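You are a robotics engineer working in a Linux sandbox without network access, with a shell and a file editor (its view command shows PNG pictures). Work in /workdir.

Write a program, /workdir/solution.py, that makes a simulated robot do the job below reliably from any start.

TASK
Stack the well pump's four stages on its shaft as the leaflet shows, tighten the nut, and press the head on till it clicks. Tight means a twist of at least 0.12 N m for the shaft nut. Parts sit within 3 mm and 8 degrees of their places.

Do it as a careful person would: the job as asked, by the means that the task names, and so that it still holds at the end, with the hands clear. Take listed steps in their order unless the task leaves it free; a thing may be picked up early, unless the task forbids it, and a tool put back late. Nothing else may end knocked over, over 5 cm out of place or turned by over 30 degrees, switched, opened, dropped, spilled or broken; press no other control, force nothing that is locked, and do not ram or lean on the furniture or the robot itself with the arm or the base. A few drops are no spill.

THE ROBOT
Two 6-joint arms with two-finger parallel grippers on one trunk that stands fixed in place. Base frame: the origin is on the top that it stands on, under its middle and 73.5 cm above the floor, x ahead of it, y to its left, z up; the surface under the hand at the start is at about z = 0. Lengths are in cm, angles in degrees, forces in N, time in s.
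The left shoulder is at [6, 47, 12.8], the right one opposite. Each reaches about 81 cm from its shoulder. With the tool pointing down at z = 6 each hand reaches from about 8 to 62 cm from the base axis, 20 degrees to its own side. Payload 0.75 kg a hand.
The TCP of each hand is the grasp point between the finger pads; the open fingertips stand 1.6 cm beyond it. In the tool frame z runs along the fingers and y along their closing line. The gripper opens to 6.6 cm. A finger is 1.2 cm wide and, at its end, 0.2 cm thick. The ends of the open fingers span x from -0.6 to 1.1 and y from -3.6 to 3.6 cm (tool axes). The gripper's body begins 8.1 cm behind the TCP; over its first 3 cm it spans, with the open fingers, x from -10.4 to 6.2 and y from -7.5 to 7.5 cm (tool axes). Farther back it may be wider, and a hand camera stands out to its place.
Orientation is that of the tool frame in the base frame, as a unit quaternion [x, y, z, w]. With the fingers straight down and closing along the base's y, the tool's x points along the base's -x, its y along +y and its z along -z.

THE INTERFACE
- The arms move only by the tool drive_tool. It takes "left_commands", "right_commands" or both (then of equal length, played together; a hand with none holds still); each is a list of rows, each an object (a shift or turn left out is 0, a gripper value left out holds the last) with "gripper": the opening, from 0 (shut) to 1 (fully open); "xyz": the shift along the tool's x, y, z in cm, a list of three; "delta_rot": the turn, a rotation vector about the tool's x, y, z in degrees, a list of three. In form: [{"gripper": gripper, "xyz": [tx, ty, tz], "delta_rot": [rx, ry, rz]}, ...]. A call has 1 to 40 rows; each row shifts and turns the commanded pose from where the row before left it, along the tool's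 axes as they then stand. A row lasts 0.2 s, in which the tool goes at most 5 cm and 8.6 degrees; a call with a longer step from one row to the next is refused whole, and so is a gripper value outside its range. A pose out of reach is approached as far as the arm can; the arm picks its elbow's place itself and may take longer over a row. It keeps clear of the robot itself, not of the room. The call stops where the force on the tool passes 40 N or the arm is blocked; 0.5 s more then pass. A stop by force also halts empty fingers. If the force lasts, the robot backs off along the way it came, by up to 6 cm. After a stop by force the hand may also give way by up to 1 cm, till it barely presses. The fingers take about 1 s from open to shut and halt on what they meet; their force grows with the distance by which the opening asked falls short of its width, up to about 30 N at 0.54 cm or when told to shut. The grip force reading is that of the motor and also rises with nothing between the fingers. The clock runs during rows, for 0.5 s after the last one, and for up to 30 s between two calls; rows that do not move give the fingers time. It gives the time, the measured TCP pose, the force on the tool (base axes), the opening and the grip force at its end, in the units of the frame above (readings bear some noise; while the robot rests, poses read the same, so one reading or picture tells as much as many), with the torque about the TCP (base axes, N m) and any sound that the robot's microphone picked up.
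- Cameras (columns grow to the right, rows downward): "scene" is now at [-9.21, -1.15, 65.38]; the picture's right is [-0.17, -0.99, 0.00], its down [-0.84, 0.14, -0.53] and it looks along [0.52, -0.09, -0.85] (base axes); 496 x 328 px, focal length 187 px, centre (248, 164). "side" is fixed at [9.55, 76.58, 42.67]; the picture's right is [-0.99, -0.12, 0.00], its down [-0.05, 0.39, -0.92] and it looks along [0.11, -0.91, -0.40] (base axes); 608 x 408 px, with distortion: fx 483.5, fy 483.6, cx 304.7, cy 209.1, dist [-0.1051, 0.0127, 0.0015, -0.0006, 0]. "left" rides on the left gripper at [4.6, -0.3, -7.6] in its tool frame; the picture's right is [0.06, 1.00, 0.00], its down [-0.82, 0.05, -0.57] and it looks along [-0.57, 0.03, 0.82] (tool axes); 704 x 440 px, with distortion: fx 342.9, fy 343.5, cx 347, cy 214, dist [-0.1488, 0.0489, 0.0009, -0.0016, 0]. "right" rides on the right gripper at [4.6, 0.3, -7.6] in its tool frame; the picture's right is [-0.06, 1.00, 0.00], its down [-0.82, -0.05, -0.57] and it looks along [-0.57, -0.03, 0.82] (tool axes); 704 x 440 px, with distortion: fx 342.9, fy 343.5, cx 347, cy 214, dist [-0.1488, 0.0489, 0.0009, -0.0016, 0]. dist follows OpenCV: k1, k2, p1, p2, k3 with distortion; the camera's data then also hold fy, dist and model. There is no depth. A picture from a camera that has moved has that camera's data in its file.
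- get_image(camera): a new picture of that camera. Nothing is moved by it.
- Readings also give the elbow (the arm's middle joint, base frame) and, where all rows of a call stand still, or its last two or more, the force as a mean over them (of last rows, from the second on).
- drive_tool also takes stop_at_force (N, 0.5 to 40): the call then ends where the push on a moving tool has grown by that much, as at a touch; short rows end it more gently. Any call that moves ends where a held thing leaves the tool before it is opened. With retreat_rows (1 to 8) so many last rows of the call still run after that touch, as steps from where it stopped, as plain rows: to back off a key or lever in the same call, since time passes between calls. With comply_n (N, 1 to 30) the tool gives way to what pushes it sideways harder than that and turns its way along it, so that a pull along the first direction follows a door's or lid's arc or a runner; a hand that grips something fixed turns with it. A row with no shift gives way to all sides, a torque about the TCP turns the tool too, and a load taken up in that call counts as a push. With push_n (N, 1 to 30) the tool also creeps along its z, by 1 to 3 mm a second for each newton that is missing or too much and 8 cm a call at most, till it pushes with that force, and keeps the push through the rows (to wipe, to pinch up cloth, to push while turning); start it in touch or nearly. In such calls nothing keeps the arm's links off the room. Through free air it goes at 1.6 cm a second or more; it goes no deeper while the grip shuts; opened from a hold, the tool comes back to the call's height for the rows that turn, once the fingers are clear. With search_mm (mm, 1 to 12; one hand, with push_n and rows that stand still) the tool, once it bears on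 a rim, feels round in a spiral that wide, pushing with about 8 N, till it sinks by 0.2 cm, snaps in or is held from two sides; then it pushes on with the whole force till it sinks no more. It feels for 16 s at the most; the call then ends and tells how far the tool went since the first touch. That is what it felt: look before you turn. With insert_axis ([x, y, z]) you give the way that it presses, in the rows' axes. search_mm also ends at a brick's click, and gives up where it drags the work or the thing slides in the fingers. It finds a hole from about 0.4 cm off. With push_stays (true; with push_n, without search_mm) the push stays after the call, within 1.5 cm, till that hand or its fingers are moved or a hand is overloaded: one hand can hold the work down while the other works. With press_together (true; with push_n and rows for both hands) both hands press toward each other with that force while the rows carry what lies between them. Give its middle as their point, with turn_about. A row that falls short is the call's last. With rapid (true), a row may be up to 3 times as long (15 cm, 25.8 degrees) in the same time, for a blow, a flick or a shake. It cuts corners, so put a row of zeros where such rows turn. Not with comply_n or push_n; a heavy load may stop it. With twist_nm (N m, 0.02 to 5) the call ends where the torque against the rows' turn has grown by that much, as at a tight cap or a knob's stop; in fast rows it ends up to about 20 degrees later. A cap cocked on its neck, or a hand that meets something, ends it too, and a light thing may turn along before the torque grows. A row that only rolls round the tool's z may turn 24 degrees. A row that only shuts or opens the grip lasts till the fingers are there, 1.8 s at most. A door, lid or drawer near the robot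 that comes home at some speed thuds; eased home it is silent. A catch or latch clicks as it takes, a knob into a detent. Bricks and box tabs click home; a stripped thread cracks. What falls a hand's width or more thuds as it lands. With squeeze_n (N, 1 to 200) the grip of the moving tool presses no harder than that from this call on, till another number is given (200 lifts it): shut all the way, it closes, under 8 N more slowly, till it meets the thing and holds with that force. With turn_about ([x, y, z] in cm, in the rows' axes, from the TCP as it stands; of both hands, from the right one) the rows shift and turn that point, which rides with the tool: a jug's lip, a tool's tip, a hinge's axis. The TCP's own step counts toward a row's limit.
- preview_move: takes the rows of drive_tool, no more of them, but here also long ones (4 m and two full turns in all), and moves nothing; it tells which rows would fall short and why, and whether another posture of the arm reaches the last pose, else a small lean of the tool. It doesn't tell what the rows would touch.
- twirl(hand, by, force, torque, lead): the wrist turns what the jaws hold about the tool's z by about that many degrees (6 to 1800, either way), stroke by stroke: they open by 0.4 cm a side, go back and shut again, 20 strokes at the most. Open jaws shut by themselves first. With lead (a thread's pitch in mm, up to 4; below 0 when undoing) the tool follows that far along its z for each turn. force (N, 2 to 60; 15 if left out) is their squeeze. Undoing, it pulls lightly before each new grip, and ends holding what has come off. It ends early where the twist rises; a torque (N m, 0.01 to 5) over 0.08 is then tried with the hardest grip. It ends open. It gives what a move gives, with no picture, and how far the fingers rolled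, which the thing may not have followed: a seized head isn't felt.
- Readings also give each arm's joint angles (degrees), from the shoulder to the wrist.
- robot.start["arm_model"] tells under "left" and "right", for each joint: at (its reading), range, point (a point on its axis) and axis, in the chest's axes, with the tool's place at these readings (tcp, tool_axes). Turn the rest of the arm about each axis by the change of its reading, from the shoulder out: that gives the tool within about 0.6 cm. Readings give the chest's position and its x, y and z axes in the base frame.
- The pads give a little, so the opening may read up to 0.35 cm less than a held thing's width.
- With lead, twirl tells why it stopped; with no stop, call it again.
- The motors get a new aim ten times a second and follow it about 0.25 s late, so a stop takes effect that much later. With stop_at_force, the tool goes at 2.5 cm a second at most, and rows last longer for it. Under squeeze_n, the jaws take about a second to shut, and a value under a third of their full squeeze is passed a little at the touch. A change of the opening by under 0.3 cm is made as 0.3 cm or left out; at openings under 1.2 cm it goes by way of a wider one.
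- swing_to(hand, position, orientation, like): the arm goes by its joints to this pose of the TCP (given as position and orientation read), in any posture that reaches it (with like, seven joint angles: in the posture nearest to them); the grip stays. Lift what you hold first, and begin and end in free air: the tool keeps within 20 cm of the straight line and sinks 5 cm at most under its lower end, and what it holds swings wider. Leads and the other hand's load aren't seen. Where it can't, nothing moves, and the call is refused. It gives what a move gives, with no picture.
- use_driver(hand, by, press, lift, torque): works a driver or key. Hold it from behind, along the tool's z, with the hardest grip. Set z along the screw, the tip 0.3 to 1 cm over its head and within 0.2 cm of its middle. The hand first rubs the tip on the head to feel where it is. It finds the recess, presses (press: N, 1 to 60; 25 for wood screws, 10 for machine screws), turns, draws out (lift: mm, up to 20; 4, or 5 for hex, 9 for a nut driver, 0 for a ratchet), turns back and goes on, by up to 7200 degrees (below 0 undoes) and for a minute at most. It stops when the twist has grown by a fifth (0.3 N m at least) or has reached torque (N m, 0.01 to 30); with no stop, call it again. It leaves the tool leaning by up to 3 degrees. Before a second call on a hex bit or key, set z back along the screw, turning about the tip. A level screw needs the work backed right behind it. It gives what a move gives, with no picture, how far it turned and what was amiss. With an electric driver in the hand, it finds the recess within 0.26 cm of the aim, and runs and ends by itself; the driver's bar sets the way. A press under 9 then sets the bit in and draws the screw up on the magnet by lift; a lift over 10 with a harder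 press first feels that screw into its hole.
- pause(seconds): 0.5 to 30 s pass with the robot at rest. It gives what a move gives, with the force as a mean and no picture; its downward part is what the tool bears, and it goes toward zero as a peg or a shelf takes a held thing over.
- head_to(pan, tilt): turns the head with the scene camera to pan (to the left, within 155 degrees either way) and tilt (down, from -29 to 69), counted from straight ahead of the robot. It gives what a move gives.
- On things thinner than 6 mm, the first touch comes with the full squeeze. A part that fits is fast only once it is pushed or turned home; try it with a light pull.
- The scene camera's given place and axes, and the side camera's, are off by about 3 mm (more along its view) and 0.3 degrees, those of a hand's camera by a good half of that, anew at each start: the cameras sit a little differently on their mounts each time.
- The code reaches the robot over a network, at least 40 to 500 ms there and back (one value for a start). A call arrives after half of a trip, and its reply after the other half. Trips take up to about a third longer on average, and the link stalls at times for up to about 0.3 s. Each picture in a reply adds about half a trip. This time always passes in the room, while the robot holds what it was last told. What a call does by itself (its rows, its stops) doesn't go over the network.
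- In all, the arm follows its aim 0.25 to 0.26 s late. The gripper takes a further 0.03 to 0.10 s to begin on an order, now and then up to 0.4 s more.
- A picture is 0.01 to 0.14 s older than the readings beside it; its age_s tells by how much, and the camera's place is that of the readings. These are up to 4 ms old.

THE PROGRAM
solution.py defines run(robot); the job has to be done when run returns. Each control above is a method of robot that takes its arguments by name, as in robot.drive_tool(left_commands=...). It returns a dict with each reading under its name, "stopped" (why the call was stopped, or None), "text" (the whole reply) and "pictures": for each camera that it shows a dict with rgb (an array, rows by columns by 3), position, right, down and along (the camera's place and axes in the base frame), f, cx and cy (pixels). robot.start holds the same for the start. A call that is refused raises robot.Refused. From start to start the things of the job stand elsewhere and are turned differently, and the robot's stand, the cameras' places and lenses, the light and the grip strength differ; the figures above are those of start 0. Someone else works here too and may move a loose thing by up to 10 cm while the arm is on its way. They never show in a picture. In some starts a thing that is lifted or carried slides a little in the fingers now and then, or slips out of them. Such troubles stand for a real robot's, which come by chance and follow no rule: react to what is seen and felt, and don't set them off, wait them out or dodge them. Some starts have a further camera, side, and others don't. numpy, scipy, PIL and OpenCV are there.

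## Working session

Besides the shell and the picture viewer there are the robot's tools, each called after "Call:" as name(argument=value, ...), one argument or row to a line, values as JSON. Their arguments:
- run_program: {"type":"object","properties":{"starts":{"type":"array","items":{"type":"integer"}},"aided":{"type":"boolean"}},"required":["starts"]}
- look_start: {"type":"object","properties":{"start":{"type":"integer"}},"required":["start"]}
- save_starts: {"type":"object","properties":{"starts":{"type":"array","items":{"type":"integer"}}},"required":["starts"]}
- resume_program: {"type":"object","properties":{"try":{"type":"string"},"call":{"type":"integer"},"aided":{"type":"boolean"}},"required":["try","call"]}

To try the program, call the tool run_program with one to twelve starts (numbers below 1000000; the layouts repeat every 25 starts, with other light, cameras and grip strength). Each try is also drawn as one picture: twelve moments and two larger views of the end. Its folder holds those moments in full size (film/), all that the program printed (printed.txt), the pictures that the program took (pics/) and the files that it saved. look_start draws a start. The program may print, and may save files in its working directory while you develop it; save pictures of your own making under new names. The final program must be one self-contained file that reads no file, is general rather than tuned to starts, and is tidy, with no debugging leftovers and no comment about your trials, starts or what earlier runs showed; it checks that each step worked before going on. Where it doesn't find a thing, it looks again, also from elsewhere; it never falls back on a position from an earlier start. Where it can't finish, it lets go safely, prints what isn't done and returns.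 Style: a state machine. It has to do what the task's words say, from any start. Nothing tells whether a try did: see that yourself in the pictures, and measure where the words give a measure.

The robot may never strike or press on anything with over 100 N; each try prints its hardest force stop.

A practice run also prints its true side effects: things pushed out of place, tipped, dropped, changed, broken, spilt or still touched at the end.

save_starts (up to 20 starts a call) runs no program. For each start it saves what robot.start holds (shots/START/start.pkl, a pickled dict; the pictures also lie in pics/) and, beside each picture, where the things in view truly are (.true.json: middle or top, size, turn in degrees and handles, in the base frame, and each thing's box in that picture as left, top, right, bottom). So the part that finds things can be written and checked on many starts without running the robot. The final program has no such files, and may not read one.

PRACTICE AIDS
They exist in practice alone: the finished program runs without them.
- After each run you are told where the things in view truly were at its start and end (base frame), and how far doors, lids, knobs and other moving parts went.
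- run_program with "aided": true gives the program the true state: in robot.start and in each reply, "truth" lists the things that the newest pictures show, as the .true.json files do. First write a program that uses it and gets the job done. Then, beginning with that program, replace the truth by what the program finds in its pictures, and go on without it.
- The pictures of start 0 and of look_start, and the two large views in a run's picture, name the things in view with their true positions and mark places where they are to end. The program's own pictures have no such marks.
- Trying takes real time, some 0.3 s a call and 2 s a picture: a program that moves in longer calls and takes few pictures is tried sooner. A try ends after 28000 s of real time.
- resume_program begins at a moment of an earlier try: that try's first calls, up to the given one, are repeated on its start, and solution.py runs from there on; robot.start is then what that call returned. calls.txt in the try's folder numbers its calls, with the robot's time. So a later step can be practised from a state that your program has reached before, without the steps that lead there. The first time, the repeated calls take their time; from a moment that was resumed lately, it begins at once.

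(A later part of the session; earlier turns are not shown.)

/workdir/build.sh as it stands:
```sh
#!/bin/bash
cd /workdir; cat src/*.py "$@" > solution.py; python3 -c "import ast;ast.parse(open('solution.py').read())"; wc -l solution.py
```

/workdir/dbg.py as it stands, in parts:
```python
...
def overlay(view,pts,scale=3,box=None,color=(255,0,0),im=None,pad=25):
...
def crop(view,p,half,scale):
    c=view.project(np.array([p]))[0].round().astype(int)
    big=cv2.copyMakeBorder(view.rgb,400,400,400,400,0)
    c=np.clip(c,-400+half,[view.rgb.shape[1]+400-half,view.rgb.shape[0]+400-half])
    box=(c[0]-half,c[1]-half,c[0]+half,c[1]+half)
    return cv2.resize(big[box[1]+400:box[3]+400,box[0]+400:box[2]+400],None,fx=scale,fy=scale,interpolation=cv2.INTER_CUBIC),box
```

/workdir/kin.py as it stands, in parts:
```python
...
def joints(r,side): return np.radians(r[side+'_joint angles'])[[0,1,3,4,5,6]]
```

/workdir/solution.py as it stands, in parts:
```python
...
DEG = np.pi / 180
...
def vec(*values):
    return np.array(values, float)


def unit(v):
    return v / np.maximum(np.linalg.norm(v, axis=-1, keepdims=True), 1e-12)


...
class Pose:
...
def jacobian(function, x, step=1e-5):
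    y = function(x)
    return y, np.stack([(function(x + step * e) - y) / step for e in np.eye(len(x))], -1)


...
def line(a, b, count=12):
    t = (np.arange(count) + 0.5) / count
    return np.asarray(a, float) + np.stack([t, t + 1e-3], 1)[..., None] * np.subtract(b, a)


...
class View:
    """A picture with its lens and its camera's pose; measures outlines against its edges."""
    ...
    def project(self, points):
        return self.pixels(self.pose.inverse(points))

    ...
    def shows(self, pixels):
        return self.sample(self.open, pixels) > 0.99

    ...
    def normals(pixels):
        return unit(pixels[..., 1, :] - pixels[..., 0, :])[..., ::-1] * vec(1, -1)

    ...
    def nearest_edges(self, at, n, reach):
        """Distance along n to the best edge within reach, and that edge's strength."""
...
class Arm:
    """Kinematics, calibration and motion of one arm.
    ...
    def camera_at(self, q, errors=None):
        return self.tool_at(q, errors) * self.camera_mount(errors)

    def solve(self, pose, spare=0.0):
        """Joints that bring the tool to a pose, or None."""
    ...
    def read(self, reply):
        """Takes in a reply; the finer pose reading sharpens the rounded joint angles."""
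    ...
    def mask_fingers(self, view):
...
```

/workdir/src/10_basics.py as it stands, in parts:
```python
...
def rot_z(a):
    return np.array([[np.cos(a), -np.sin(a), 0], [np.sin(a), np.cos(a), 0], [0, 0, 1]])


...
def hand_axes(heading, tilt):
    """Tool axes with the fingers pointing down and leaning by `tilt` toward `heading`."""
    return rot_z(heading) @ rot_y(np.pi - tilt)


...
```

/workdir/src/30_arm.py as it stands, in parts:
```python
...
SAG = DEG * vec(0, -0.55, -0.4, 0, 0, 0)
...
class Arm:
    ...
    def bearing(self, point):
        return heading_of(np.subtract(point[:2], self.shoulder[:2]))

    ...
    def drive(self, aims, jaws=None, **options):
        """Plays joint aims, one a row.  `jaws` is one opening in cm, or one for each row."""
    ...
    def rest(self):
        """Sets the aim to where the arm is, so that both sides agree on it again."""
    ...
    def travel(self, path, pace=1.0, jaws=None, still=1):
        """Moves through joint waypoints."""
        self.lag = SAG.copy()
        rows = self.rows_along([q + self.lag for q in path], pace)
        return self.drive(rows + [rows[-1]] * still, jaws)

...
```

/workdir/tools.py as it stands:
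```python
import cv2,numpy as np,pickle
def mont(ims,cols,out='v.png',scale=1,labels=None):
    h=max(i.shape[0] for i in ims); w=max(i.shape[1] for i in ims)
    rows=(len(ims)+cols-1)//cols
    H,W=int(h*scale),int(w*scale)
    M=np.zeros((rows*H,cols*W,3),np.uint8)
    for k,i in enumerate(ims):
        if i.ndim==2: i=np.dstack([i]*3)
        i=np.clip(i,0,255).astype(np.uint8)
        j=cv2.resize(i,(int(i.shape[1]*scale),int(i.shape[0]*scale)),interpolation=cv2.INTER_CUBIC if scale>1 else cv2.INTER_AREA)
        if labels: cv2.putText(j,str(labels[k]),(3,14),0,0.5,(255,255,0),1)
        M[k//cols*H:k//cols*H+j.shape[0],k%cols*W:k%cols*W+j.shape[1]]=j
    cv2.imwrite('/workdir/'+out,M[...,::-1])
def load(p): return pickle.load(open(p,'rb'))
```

Call:
run_program(
  starts=[0],
  aided=true,
)

```text
start 0: the program ran to its end; ended at 150 s after 83 calls; force stops 0; side effects: none; picture: runs/007_start0/film.png
truly, at the start (base frame, cm): stage impeller middle [25.2, 4.0, 2.4], turned -90.0 degrees; steel spacer middle [46.8, -2.2, 1.8], turned -55.0 degrees; stage diffuser middle [15.7, -31.3, 2.0], turned 87.0 degrees; stage impeller middle [25.2, 13.2, 2.4], turned -78.0 degrees; steel spacer middle [45.4, 10.1, 1.8], turned -84.0 degrees; stage diffuser middle [20.9, -15.3, 2.6], turned -47.0 degrees; stage impeller middle [34.4, 4.0, 2.4], turned -66.0 degrees; steel spacer middle [44.7, -7.5, 1.8], turned 57.0 degrees; stage diffuser middle [34.5, -38.9, 2.6], turned -98.0 degrees; stage impeller middle [34.4, 13.2, 2.4], turned -54.0 degrees; steel spacer middle [47.7, 21.4, 1.8], turned 51.0 degrees; stage diffuser middle [46.6, -43.0, 2.6], turned 53.0 degrees; bronze bush middle [15.8, 21.6, 0.8], turned -61.0 degrees; bearing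 spider middle [47.1, -21.1, 2.5], turned -9.0 degrees; shaft washer middle [32.2, 21.5, 2.1], turned -90.0 degrees; shaft nut middle [24.9, -24.2, 2.0], turned -24.0 degrees
truly, at the end (base frame, cm): stage impeller middle [25.2, 4.0, 2.4], turned -90.0 degrees; steel spacer middle [46.8, -2.2, 1.8], turned -55.0 degrees; stage diffuser middle [15.7, -31.3, 2.0], turned 87.0 degrees; stage impeller middle [25.2, 13.2, 2.4], turned -78.0 degrees; steel spacer middle [45.4, 10.1, 1.8], turned -84.0 degrees; stage diffuser middle [20.9, -15.3, 2.6], turned -47.0 degrees; stage impeller middle [34.4, 4.0, 2.4], turned -66.0 degrees; steel spacer middle [44.7, -7.5, 1.8], turned 57.0 degrees; stage diffuser middle [34.5, -38.9, 2.6], turned -98.0 degrees; stage impeller middle [34.4, 13.2, 2.4], turned -54.0 degrees; steel spacer middle [47.7, 21.4, 1.8], turned 51.0 degrees; stage diffuser middle [46.6, -43.0, 2.6], turned 53.0 degrees; bronze bush middle [15.8, 21.6, 0.8], turned -61.0 degrees; bearing spider middle [47.1, -21.1, 2.5], turned -9.0 degrees; shaft washer middle [32.2, 21.5, 2.1], turned -90.0 degrees; shaft nut middle [24.9, -24.2, 2.0], turned -24.0 degrees
right parked [-0.41 -0.64  0.07  0.98  0.04 -0.21] 3.8
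 rest [-0.4  -0.64  0.08  0.99  0.04 -0.21] 4.6
left parked [ 0.02  0.14 -0.28 -0.71 -0.24 -0.22] 8.0
 rest [ 0.01  0.12 -0.25 -0.72 -0.26 -0.22] 8.8
[]
[ 35.67574759 -10.09622637   0.        ] [ 35.56063795 -10.1127739    0.        ] [16.95749603 44.13830215]
right 15 True sup 0.96 seen 120 [ 0.58 -0.08 -0.13] [-0.59  0.32 -1.42] lag [ 0.12  0.05 -1.31  0.04 -0.09 -0.08] 13.6
right 10 True sup 0.82 seen 84 [-0.26  0.06 -0.66] [ 0.52  0.12 -0.24] lag [-0.18 -0.33 -0.84  0.2   0.06 -0.45] 17.0
right 10 True sup 0.93 seen 106 [0.68 0.04 0.37] [-0.51  0.31 -0.  ] lag [ 0.24 -0.65 -0.36 -0.18 -0.05  0.47] 21.2
right 35 True sup 0.94 seen 115 [ 0.27 -0.11  0.01] [0.08 0.26 0.  ] lag [ 0.3  -0.61 -0.13 -0.54 -0.34  0.47] 24.2
right 35 True sup 0.96 seen 112 [-0.08  0.03  0.1 ] [-0.07  0.01 -0.28] lag [ 0.   -0.36 -0.61  0.29 -0.03 -0.1 ] 28.7
right 0 True sup 0.98 seen 124 [ 0.   -0.01 -0.01] [ 0.09 -0.02 -0.03] lag [ 0.21 -0.06 -0.88 -0.21  0.15  0.35] 31.9
[ 0.09 -0.1   0.1  -0.67  0.7   1.58] [ 0.69  0.08 -0.22 -0.09  0.01  0.03] [-0.03 -0.25  0.13]
survey 47 8 -5 [ 44.2 -20.7  23.1]
survey 24 8 -10 [ 23.8 -19.9  22.7]
survey 22 22 -10 [ 21.2 -33.6  23. ]
survey 45 22 -10 [ 43.2 -33.1  23. ]
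survey 47 35 -10 [ 45.4 -45.5  22.4]
survey 24 35 -10 [ 22.2 -45.6  23.1]
left 15 True sup 0.94 seen 124 [ 1.21  0.75 -0.1 ] [2.55 2.43 0.71] lag [-0.05 -0.06 -1.53  0.02  0.38  0.05] 54.9
left 40 True sup 0.89 seen 126 [0.14 0.33 0.19] [-0.21  0.39 -0.03] lag [-0.15 -0.11 -1.    0.56  0.24 -0.04] 58.5
left 40 True sup 0.66 seen 97 [ 0.26 -0.23 -0.35] [-0.02  0.42 -0.75] lag [ 0.28 -0.14 -1.26 -0.63  0.24 -0.01] 63.3
left 35 True sup 0.89 seen 114 [-0.08  0.01 -0.06] [-0.19 -0.08  0.21] lag [-0.43 -1.56 -0.44  0.29 -0.01 -0.9 ] 66.1
left 35 True sup 0.85 seen 113 [-0.07  0.06 -0.13] [-0.05 -0.01  0.03] lag [-0.09 -1.26 -0.51  0.39 -0.05 -0.2 ] 69.9
left 10 True sup 0.96 seen 122 [-0.03  0.01 -0.02] [ 0.01 -0.08  0.05] lag [ 0.35 -0.74 -0.15 -0.14 -0.24  0.55] 72.9
[ 0.45  0.02 -0.09 -0.97  3.75 -0.5 ] [ 1.61 -0.08 -0.19 -0.03 -0.2   0.36] [-0.15  0.02  0.06]
survey 47 8 10 [41.2  6.  21.8]
survey 24 8 -5 [23.7  1.6 22.1]
survey 22 22 -10 [22.  13.6 22.5]
survey 45 22 -5 [42.5 14.9 23. ]
survey 47 35 -10 [46.1 25.9 22.1]
survey 24 35 -10 [23.9 26.5 22.8]
```

```bash
cd /workdir && cat > g1.py <<'EOF'
import pickle
exec(open('solution.py').read())
from tools import *; from dbg import *
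LOG,pp,pR,tp,half,pic=load('runs/007_start0/log.pkl')
ims=[]
for l in LOG:
    if l['name'] not in('side','other'): continue
    v=View(l['pic']); T=Pose(*l['tool'])
    im,box=crop(v,T([0,0,-8]),150,2)
    d=np.abs(T.R.T@unit(T.p-v.pose.p))
    a=vec(1,0,0) if d[1]>d[0] else vec(0,1,0)
    for u in range(-12,13,2):
        for z in range(-22,3,2):
            im=overlay(v,T([a*u+vec(0,0,z)]),2,box,im=im,color=(255,0,0) if u==0 or z==0 else (0,255,255) if u%10==0 or z%10==0 else (255,255,0) if u>0 else (0,255,0))
    cv2.putText(im,'x' if a[0] else 'y',(5,40),0,1,(255,255,0),2)
    ims.append(im if len(ims)>=0 else None)
ims=[(np.power(i/255.,0.6)*255) for i in ims]
mont([ims[k] for k in (0,1,2,4,5,7,9,10,12)],3)
EOF
python3 g1.py
```

```text
(no output)
```

View /workdir/v.png

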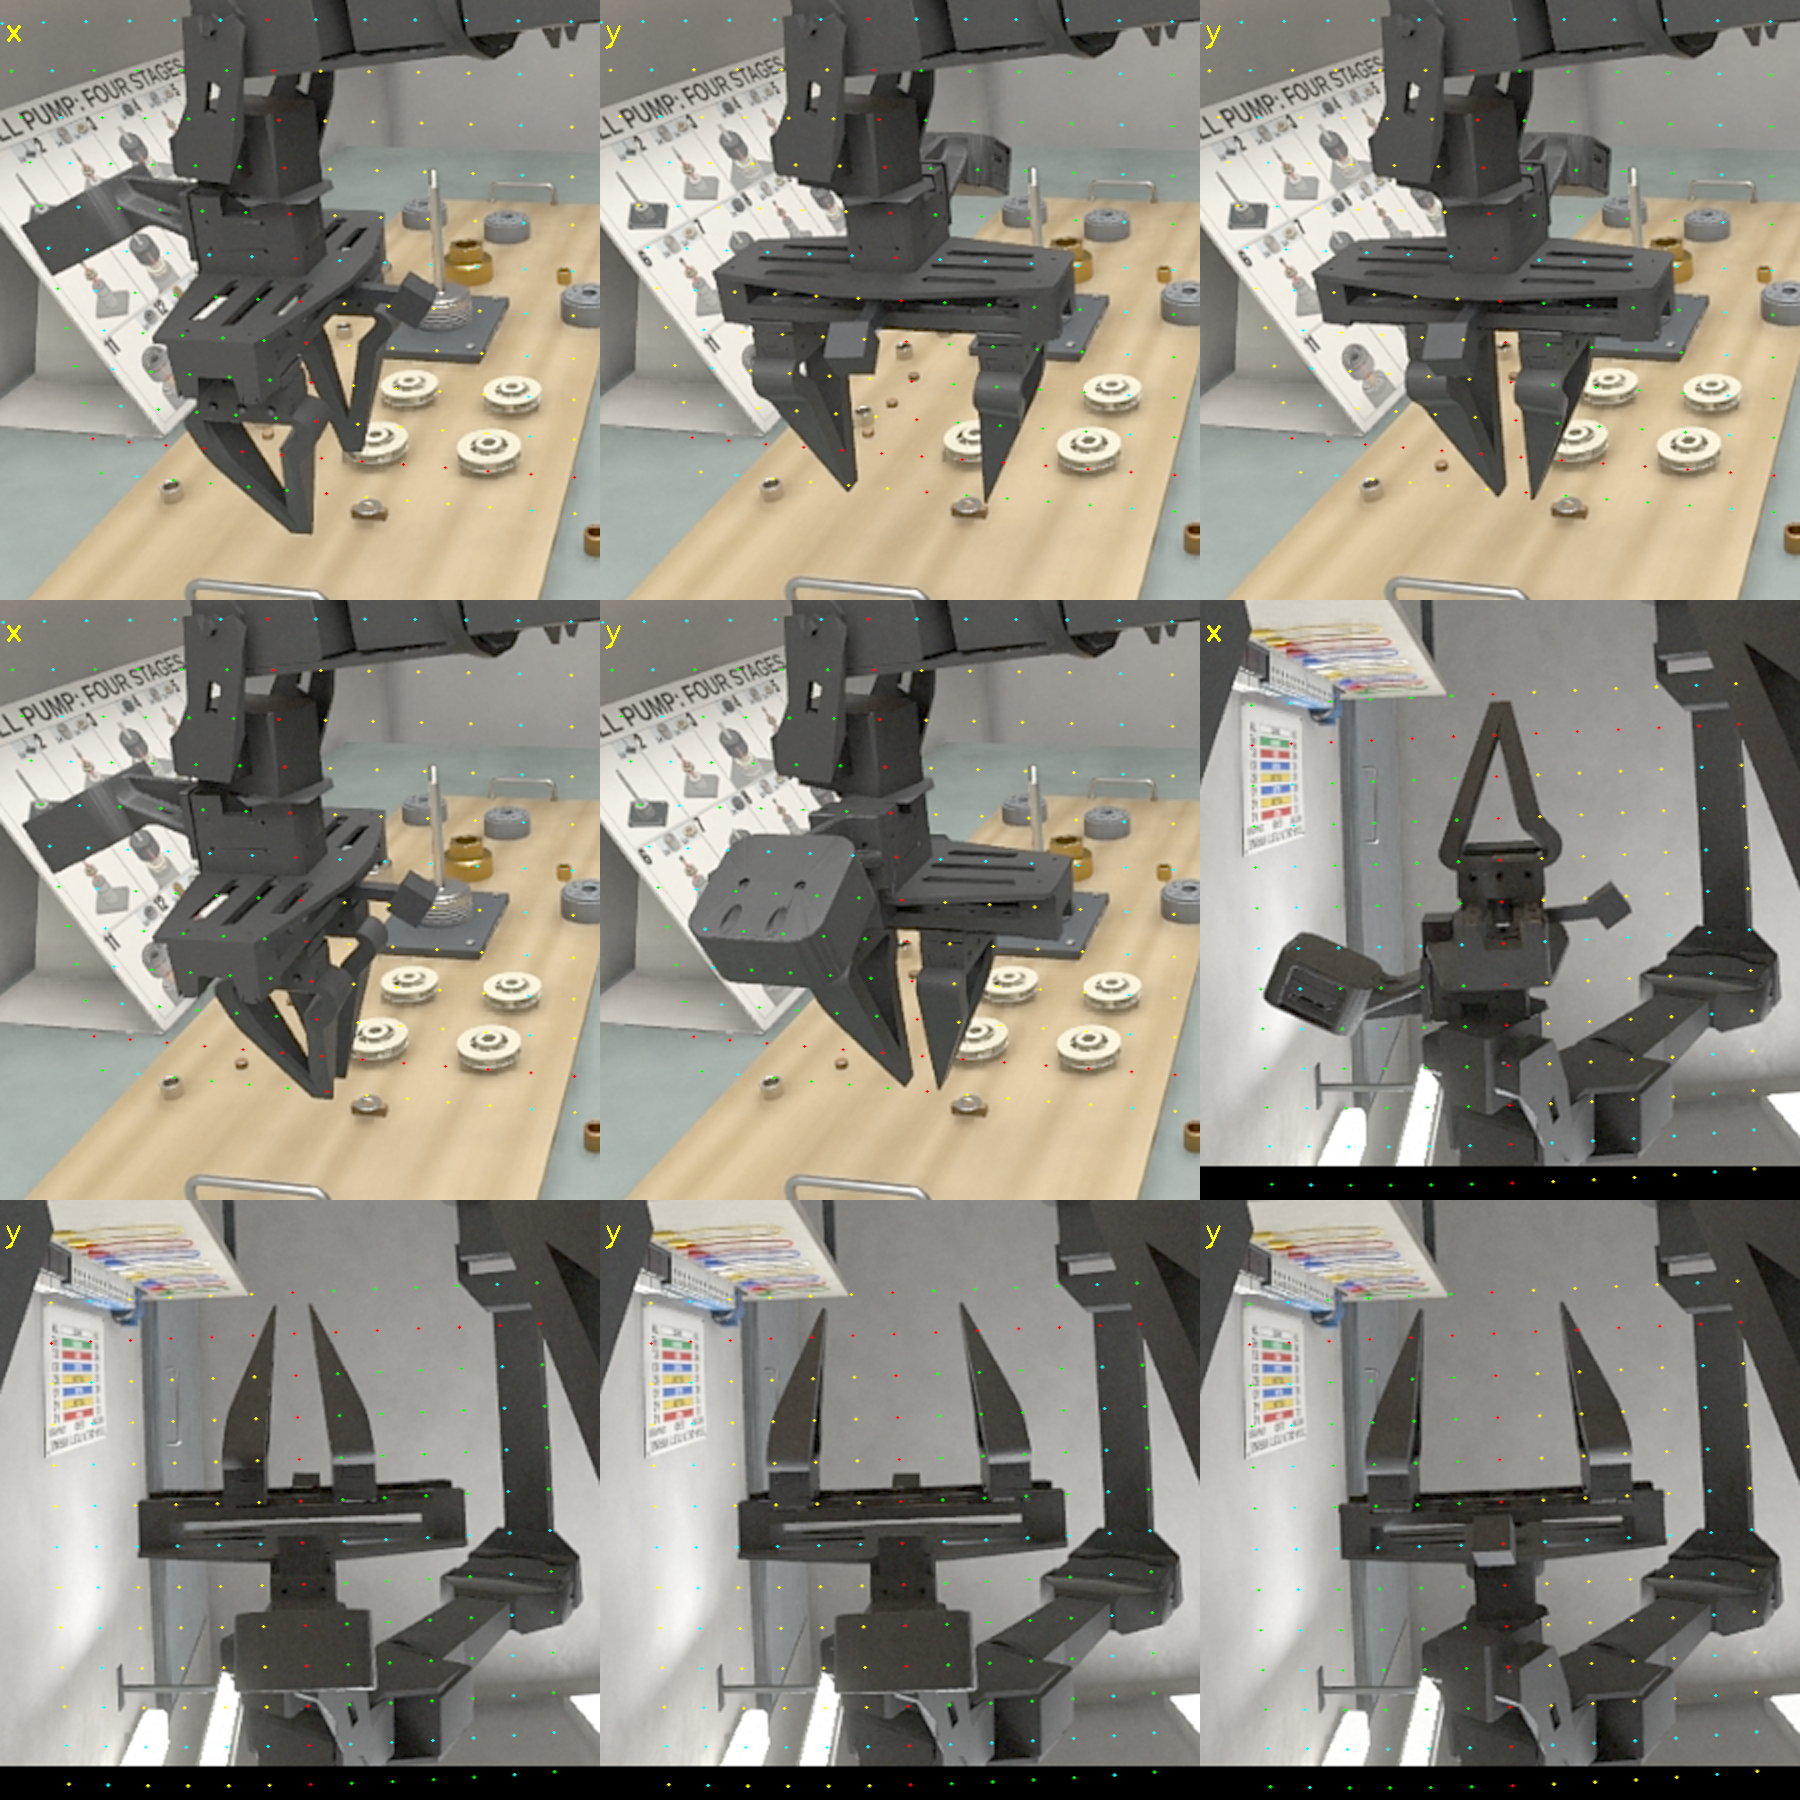

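```bash
cd /workdir && cat > g2.py <<'EOF'
import pickle
exec(open('solution.py').read())
from tools import *; from dbg import *
LOG,pp,pR,tp,half,pic=load('runs/007_start0/log.pkl')
ims=[]
def leaf(x0,lean,w=19,h=30):
    a,b=vec(x0,-w,0),vec(x0,w,0); u=vec(np.sin(lean),0,np.cos(lean))*h
    return np.concatenate([line(a,b,30),line(a,a+u,20),line(b,b+u,20),line(a+u,b+u,30)])[:,0]+pp-vec(35.2,0,0)
for l in LOG:
    if l['name']!='survey': continue
    v=View(l['pic'])
    ims.append(overlay(v,leaf(57,35*DEG),1,(0,0,704,440)))
for p in (pic,[l for l in LOG if l['name']=='side'][0]['pic']):
    v=View(p); ims.append(overlay(v,leaf(57,35*DEG),1,(0,0,704,440)))
mont(ims,3,scale=0.92)
EOF
python3 g2.py
```

```text
(no output)
```

View /workdir/v.png

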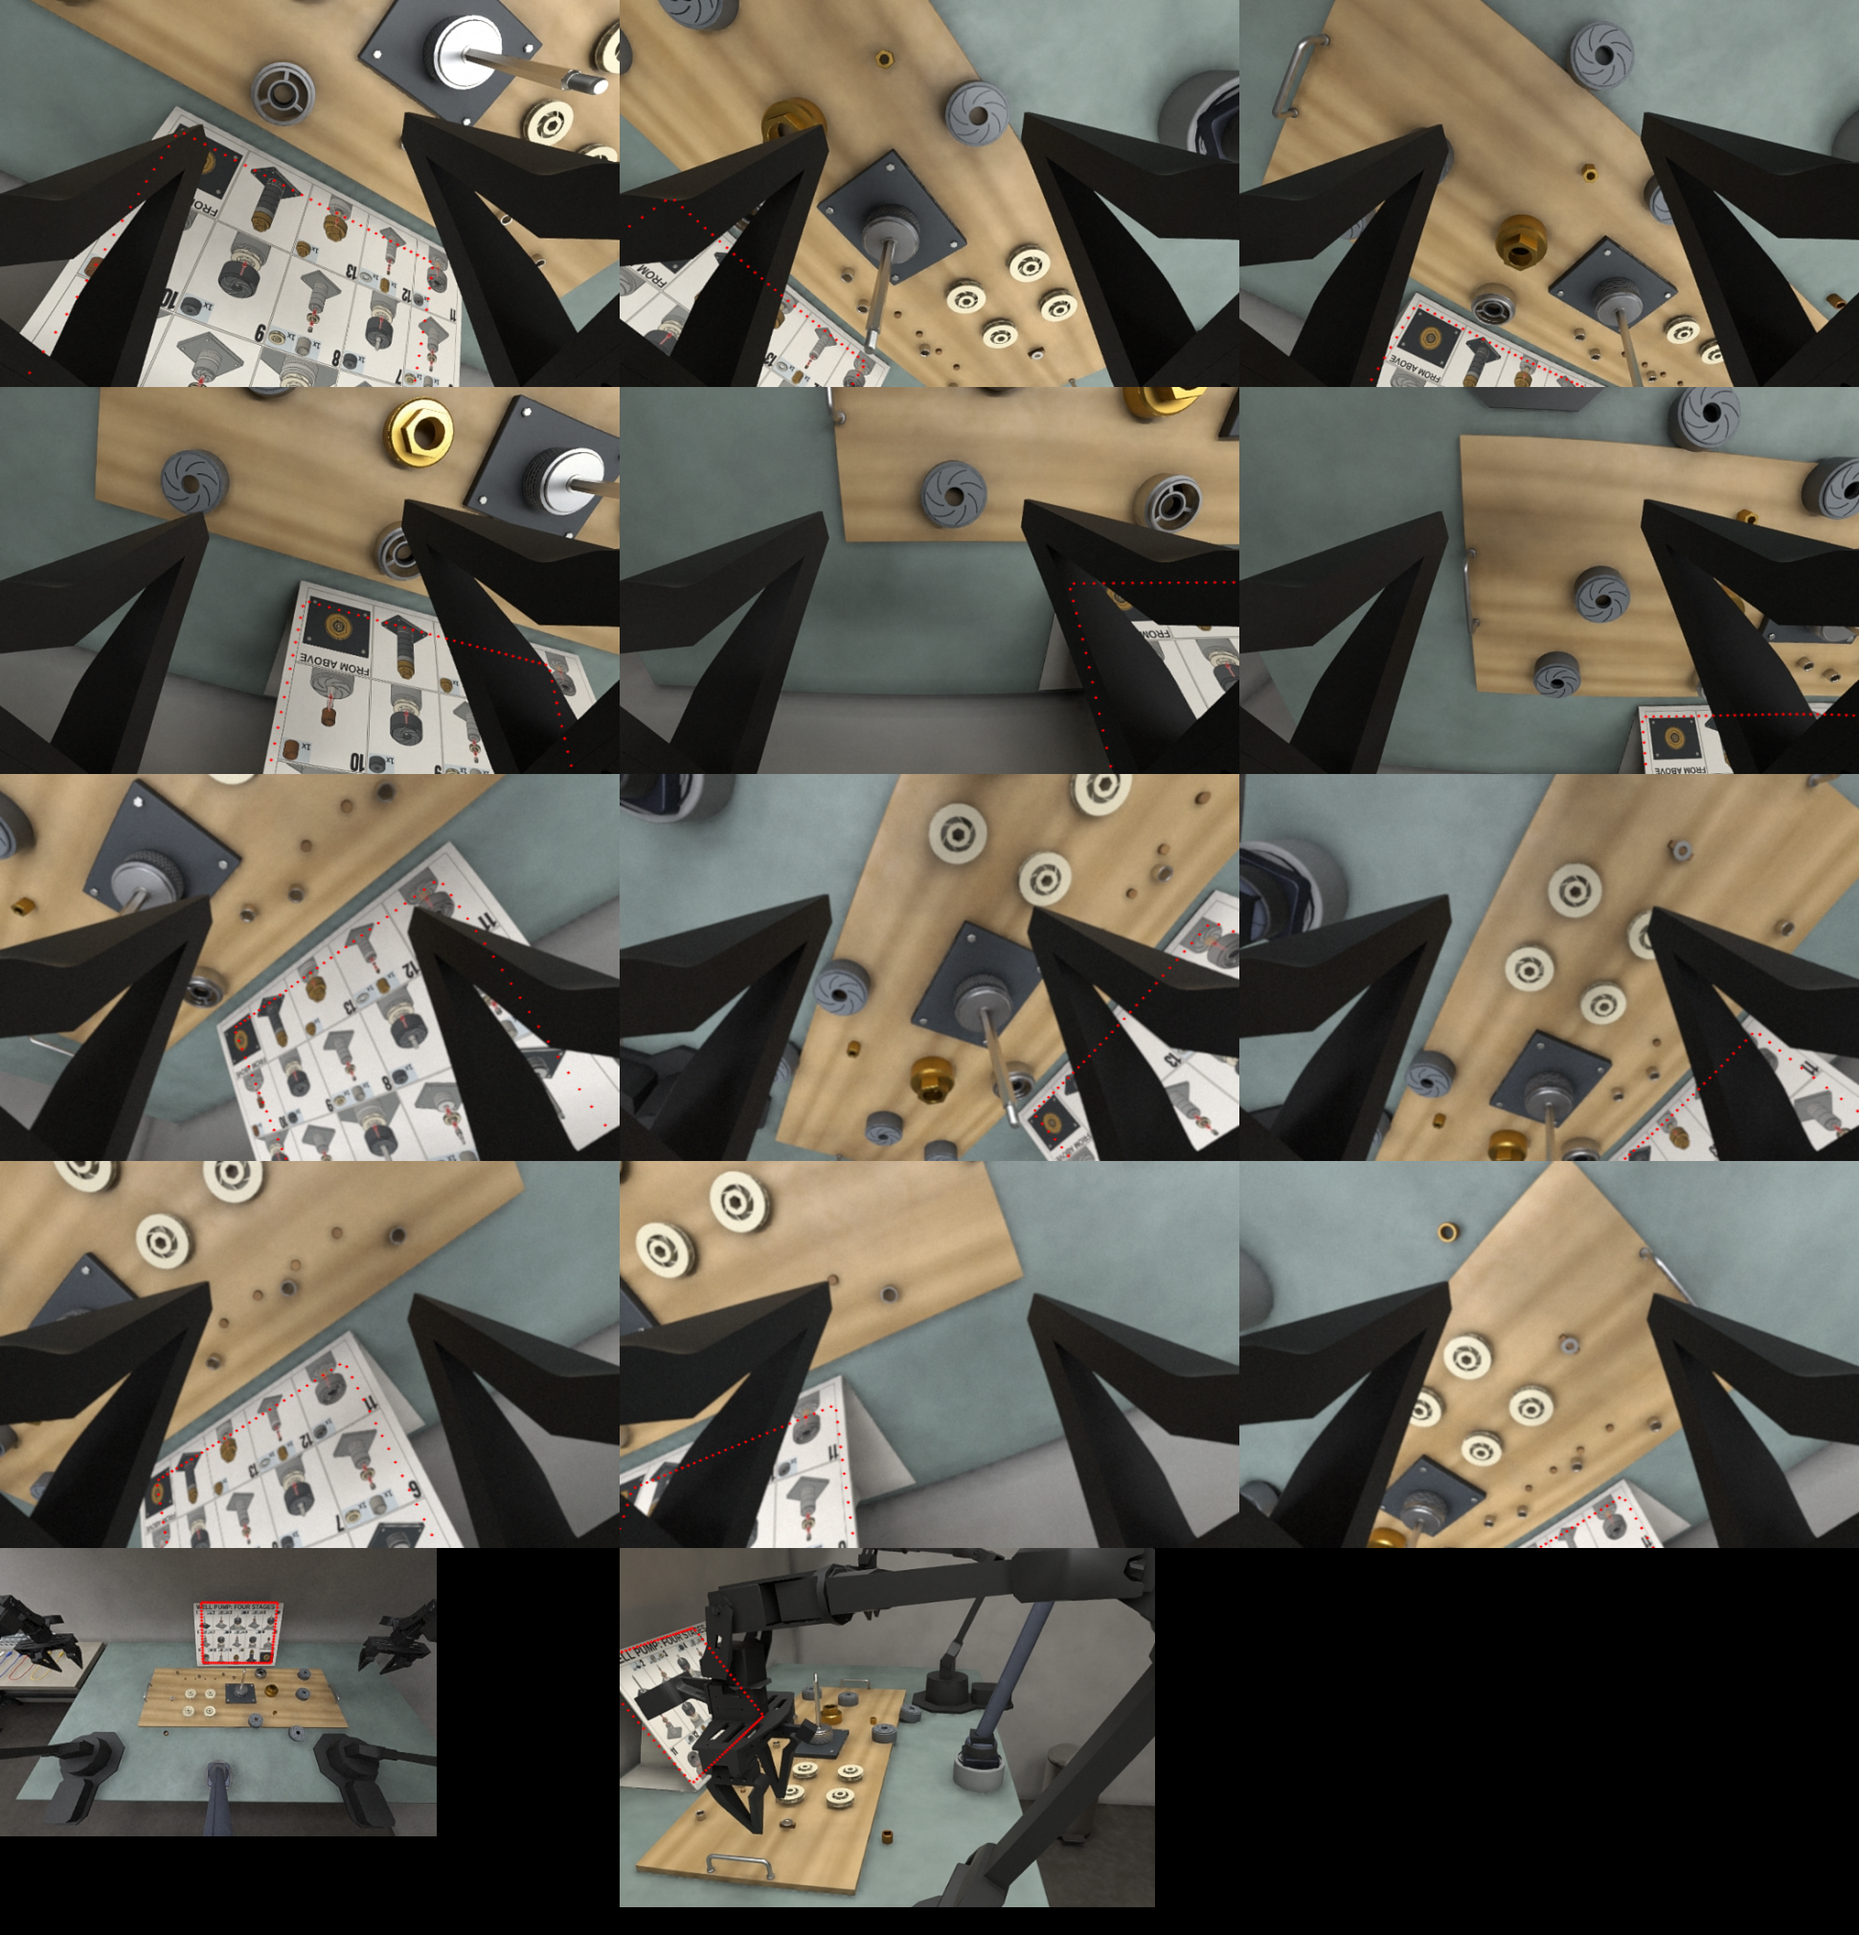

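```bash
cd /workdir
cat > g3.py <<'EOF'
import pickle
exec(open('solution.py').read())
from tools import *; from dbg import *
from scipy.optimize import least_squares
LOG,pp,pR,tp,half,pic=load('runs/007_start0/log.pkl')
class Fake: pass
rb=Fake(); rb.start=load('shots/0/start.pkl')
AR={s:Arm(rb,s) for s in ('left','right')}
V=[]
for l in LOG:
    if l['name'] not in('survey','cal'): continue
    v=View(l['pic']); v.opening=l['opening']; A=AR[l['side']]; A.errors=[m for m in LOG if m['side']==l['side'] and m['name']=='survey'][0]['errors'] if 0 else [m for m in LOG if m.get('side')==l['side'] and m['name']=='survey'][0]['errors']
    v.pose=A.camera_at(l['joints']); A.mask_fingers(v); V.append(v)
P=Pose(pp,pR)
def leaf(g,eye):
    x0,z0,lean,w=g
    a,b=vec(x0,-w,z0),vec(x0,w,z0); u=vec(np.sin(lean),0,np.cos(lean))*25
    return np.concatenate([line(a,b,30),line(a,a+u,20),line(b,b+u,20)])
def tray(g,eye):
    return np.concatenate([line(vec(a[0],a[1],1.2),vec(b[0],b[1],1.2),40) for a,b in [((g[0],g[2]),(g[0],g[3])),((g[1],g[2]),(g[1],g[3])),((g[0],g[2]),(g[1],g[2])),((g[0],g[3]),(g[1],g[3]))]])
ims=[]
for f,g in ((leaf,vec(19.4,0.3,35*DEG,20.3)),(tray,vec(-16.7,16.7,-44,44))):
    for reach in (10,8,6,4,3,2,2):
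        H=1e-3*np.eye(4); b=np.zeros(4)
        for v in V:
            px=v.project(P(f(g,0))); n=v.normals(px); gap,st=v.nearest_edges(px[:,0],n,reach)
            _,J=jacobian(lambda z:(v.project(P(f(z,0)[:,0]))*n).sum(1),g)
            w=v.shows(px[:,0])*(st>0.04)/(1+(gap/(reach/2))**2); H+=J.T@(J*w[:,None]); b+=J.T@(w*gap)
        g=g+np.linalg.solve(H,b)
    print(g.round(2))
    ims.append(P(f(g,0)[:,0]))
mont([overlay(v,np.concatenate(ims),1,(0,0,704,440)) for v in [V[k] for k in (6,9,10,11,18,21)]],3,scale=0.92)
EOF
python3 g3.py
```

```text
[19.02  0.27  0.53 20.04]
[-16.4   16.28 -43.8   43.89]
```

View /workdir/v.png

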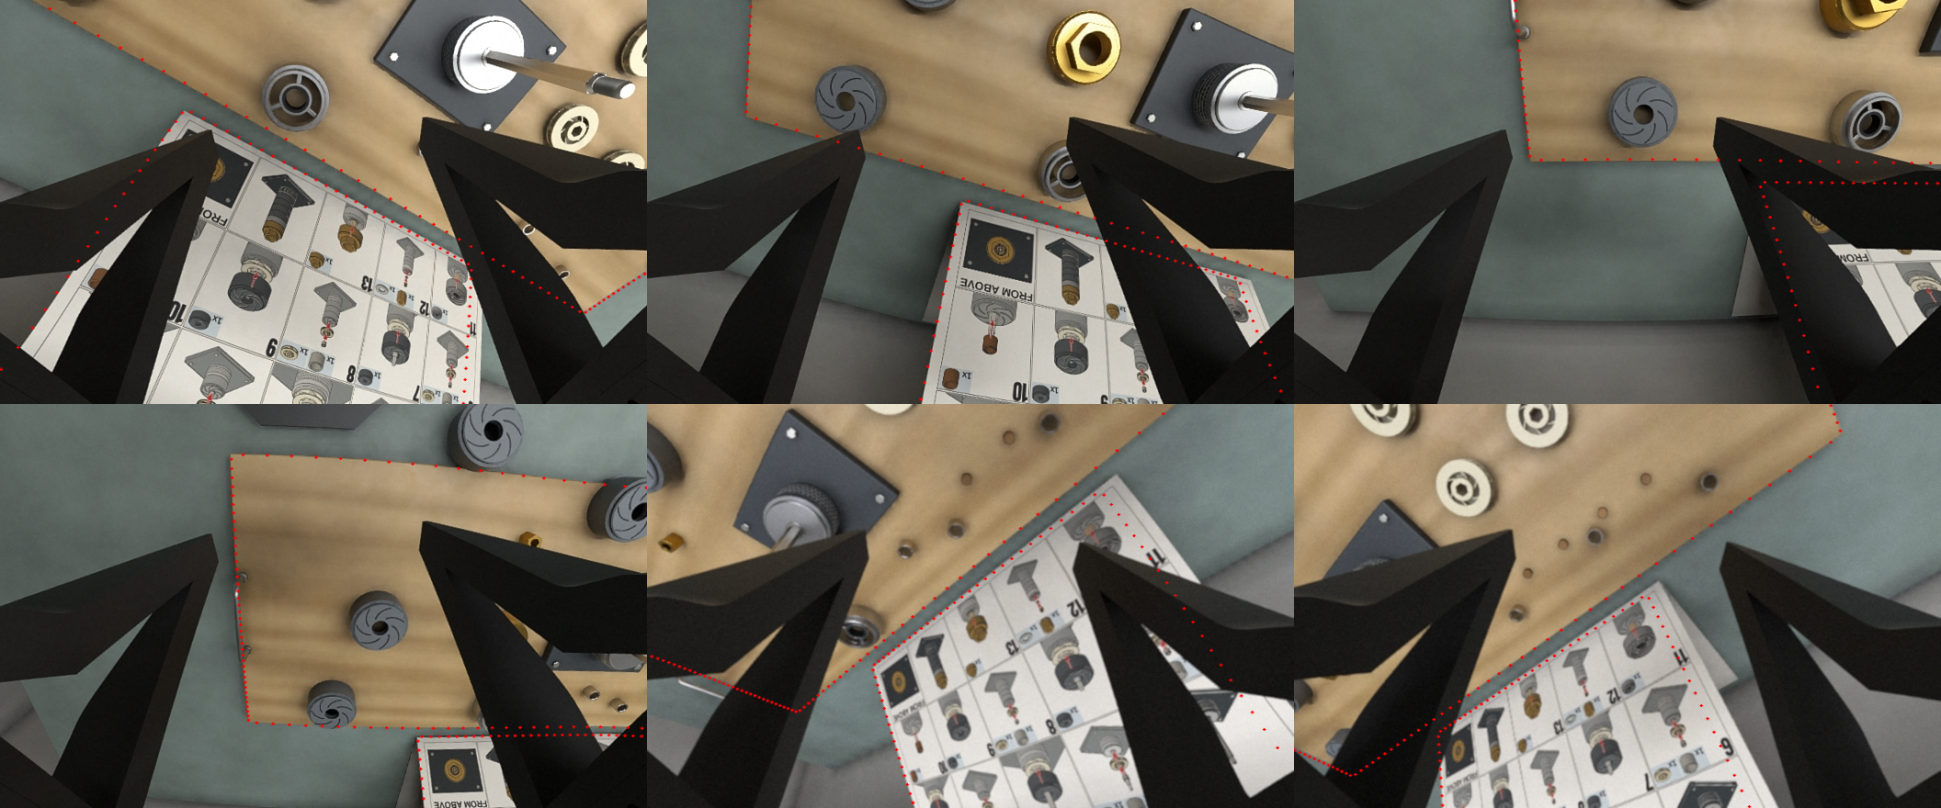

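```bash
cd /workdir
cat > dev/e6.py <<'EOF'

import pickle
def park_q(arm):
    out=np.sign(arm.shoulder[1])*10*DEG
    return arm.solve(Pose(arm.shoulder*vec(1,1,0)+rot_z(out)@vec(24,0,25),hand_axes(out,0)))
def run(robot):
    rng=np.random.default_rng(0); OUT=[]
    arms=[Arm(robot,'right'),Arm(robot,'left')]
    for A in arms:
        t=A.tool; h=A.bearing(t.p)
        for back in (0,2,4,6,8):
            up=A.solve(Pose(t.p*vec(1,1,0)+rot_z(h)@vec(-back,0,max(t.p[2],25)),t.R))
            if up is not None: break
        A.travel([up,park_q(A)]); A.rest()
    for A in arms:
        sg=np.sign(A.shoulder[1]); b=sg*8*DEG
        for r,z,dh,tilt in [(56,21,0,30),(30,12,40,25),(50,12,-40,30)]:
            q0=A.solve(Pose(A.shoulder*vec(1,1,0)+rot_z(b)@vec(r,0,z),hand_axes(b+dh*DEG,tilt*DEG)))
            A.travel([q0]); log=[(A.reply['t'],[A.aim.copy()],A.joints.copy())]
            off=np.zeros(6)
            for k in range(22):
                size=[1.5,0,0,2,0,.2,.4,1.5,.8,.3,0,2,.1,.5,1,0,1.5,.3,.3,2,0,0][k]
                off=off+DEG*size*np.where(np.abs(off)>1.5*DEG,-np.sign(off),rng.choice([-1,1],6))
                aims=[q0+SAG+off]*int(rng.integers(1,4) if size else 8)
                A.drive(aims); log.append((A.reply['t'],aims,A.joints.copy(),A.reply[A.side+'_ft_force']))
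            OUT.append((A.side,q0,log))
        A.travel([park_q(A)])
    pickle.dump(OUT,open('log.pkl','wb'))
EOF
./build.sh dev/e6.py
```

```text
639 solution.py
```

Call:
run_program(
  starts=[0,1,4],
)

```text
start 0: the program ran to its end; ended at 217 s after 144 calls; force stops 0; side effects: none; picture: runs/008_start0/film.png
truly, at the start (base frame, cm): stage impeller middle [25.2, 4.0, 2.4], turned -90.0 degrees; steel spacer middle [46.8, -2.2, 1.8], turned -55.0 degrees; stage diffuser middle [15.7, -31.3, 2.0], turned 87.0 degrees; stage impeller middle [25.2, 13.2, 2.4], turned -78.0 degrees; steel spacer middle [45.4, 10.1, 1.8], turned -84.0 degrees; stage diffuser middle [20.9, -15.3, 2.6], turned -47.0 degrees; stage impeller middle [34.4, 4.0, 2.4], turned -66.0 degrees; steel spacer middle [44.7, -7.5, 1.8], turned 57.0 degrees; stage diffuser middle [34.5, -38.9, 2.6], turned -98.0 degrees; stage impeller middle [34.4, 13.2, 2.4], turned -54.0 degrees; steel spacer middle [47.7, 21.4, 1.8], turned 51.0 degrees; stage diffuser middle [46.6, -43.0, 2.6], turned 53.0 degrees; bronze bush middle [15.8, 21.6, 0.8], turned -61.0 degrees; bearing spider middle [47.1, -21.1, 2.5], turned -9.0 degrees; shaft washer middle [32.2, 21.5, 2.1], turned -90.0 degrees; shaft nut middle [24.9, -24.2, 2.0], turned -24.0 degrees
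truly, at the end (base frame, cm): stage impeller middle [25.2, 4.0, 2.4], turned -90.0 degrees; steel spacer middle [46.8, -2.2, 1.8], turned -55.0 degrees; stage diffuser middle [15.7, -31.3, 2.0], turned 87.0 degrees; stage impeller middle [25.2, 13.2, 2.4], turned -78.0 degrees; steel spacer middle [45.4, 10.1, 1.8], turned -84.0 degrees; stage diffuser middle [20.9, -15.3, 2.6], turned -47.0 degrees; stage impeller middle [34.4, 4.0, 2.4], turned -66.0 degrees; steel spacer middle [44.7, -7.5, 1.8], turned 57.0 degrees; stage diffuser middle [34.5, -38.9, 2.6], turned -98.0 degrees; stage impeller middle [34.4, 13.2, 2.4], turned -54.0 degrees; steel spacer middle [47.7, 21.4, 1.8], turned 51.0 degrees; stage diffuser middle [46.6, -43.0, 2.6], turned 53.0 degrees; bronze bush middle [15.8, 21.6, 0.8], turned -61.0 degrees; bearing spider middle [47.1, -21.1, 2.5], turned -9.0 degrees; shaft washer middle [32.2, 21.5, 2.1], turned -90.0 degrees; shaft nut middle [24.9, -24.2, 2.0], turned -24.0 degrees

start 1: the program ran to its end; ended at 254 s after 144 calls; force stops 0; side effects: none; picture: runs/008_start1/film.png
truly, at the start (base frame, cm): stage impeller middle [25.2, 4.0, 2.4], turned -90.0 degrees; steel spacer middle [47.9, 8.3, 1.8], turned 34.0 degrees; stage diffuser middle [19.8, -6.2, 2.6], turned -144.0 degrees; stage impeller middle [25.2, 13.2, 2.4], turned -78.0 degrees; steel spacer middle [47.0, -4.8, 1.8], turned -32.0 degrees; stage diffuser middle [21.2, -18.0, 2.6], turned -123.0 degrees; stage impeller middle [34.4, 4.0, 2.4], turned -66.0 degrees; steel spacer middle [52.6, -1.3, 0.6], turned 108.0 degrees; stage diffuser middle [40.9, -43.2, 2.6], turned -86.0 degrees; stage impeller middle [34.4, 13.2, 2.4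], turned -54.0 degrees; steel spacer middle [52.8, 17.1, 0.6], turned 108.0 degrees; stage diffuser middle [31.2, -48.1, 2.6], turned -94.0 degrees; bronze bush middle [15.0, 25.1, 0.8], turned 120.0 degrees; bearing spider middle [46.1, -11.8, 2.5], turned -120.0 degrees; shaft washer middle [32.2, 21.5, 2.1], turned -90.0 degrees; shaft nut middle [29.0, -20.9, 2.0], turned -43.0 degrees
truly, at the end (base frame, cm): stage impeller middle [25.2, 4.0, 2.4], turned -90.0 degrees; steel spacer middle [47.9, 8.3, 1.8], turned 34.0 degrees; stage diffuser middle [19.8, -6.2, 2.6], turned -144.0 degrees; stage impeller middle [25.2, 13.2, 2.4], turned -78.0 degrees; steel spacer middle [47.0, -4.8, 1.8], turned -32.0 degrees; stage diffuser middle [21.2, -18.0, 2.6], turned -123.0 degrees; stage impeller middle [34.4, 4.0, 2.4], turned -66.0 degrees; steel spacer middle [52.6, -1.3, 0.6], turned 108.0 degrees; stage diffuser middle [40.9, -43.2, 2.6], turned -86.0 degrees; stage impeller middle [34.4, 13.2, 2.4], turned -54.0 degrees; steel spacer middle [52.8, 17.1, 0.6], turned 108.0 degrees; stage diffuser middle [31.2, -48.1, 2.6], turned -94.0 degrees; bronze bush middle [15.0, 25.1, 0.8], turned 120.0 degrees; bearing spider middle [46.1, -11.8, 2.5], turned -120.0 degrees; shaft washer middle [32.2, 21.5, 2.1], turned -90.0 degrees; shaft nut middle [29.0, -20.9, 2.0], turned -43.0 degrees

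start 4: the program ran to its end; ended at 239 s after 144 calls; force stops 0; side effects: none; picture: runs/008_start4/film.png
truly, at the start (base frame, cm): stage impeller middle [25.2, 14.0, 2.4], turned -90.0 degrees; steel spacer middle [50.1, 21.8, 1.8], turned 165.0 degrees; stage diffuser middle [19.3, 5.5, 2.6], turned -32.0 degrees; stage impeller middle [25.2, 23.2, 2.4], turned -78.0 degrees; steel spacer middle [46.7, -0.1, 1.8], turned 31.0 degrees; stage diffuser middle [29.4, -27.5, 2.6], turned -41.0 degrees; stage impeller middle [34.4, 14.0, 2.4], turned -66.0 degrees; steel spacer middle [43.9, 3.8, 1.8], turned -135.0 degrees; stage diffuser middle [36.5, -17.7, 2.6], turned 112.0 degrees; stage impeller middle [34.4, 23.2, 2.4], turned -54.0 degrees; steel spacer middle [39.3, 38.7, 1.8], turned -20.0 degrees; stage diffuser middle [43.3, -32.4, 2.6], turned 161.0 degrees; bronze bush middle [21.1, 38.9, 2.0], turned 127.0 degrees; bearing spider middle [45.6, -6.5, 2.5], turned -172.0 degrees; shaft washer middle [32.2, 31.5, 2.1], turned -90.0 degrees; shaft nut middle [26.7, -14.0, 2.0], turned 70.0 degrees
truly, at the end (base frame, cm): stage impeller middle [25.2, 14.0, 2.4], turned -90.0 degrees; steel spacer middle [50.1, 21.8, 1.8], turned 165.0 degrees; stage diffuser middle [19.3, 5.5, 2.6], turned -32.0 degrees; stage impeller middle [25.2, 23.2, 2.4], turned -78.0 degrees; steel spacer middle [46.7, -0.1, 1.8], turned 31.0 degrees; stage diffuser middle [29.4, -27.5, 2.6], turned -41.0 degrees; stage impeller middle [34.4, 14.0, 2.4], turned -66.0 degrees; steel spacer middle [43.9, 3.8, 1.8], turned -135.0 degrees; stage diffuser middle [36.5, -17.7, 2.6], turned 112.0 degrees; stage impeller middle [34.4, 23.2, 2.4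], turned -54.0 degrees; steel spacer middle [39.3, 38.7, 1.8], turned -20.0 degrees; stage diffuser middle [43.3, -32.4, 2.6], turned 161.0 degrees; bronze bush middle [21.1, 38.9, 2.0], turned 127.0 degrees; bearing spider middle [45.6, -6.5, 2.5], turned -172.0 degrees; shaft washer middle [32.2, 31.5, 2.1], turned -90.0 degrees; shaft nut middle [26.7, -14.0, 2.0], turned 70.0 degrees
```

```bash
cd /workdir; ls runs
```

```text
003_start0
004_start0
005_start1
005_start4
005_start6
006_start0
007_start0
008_start0
008_start1
008_start4
```

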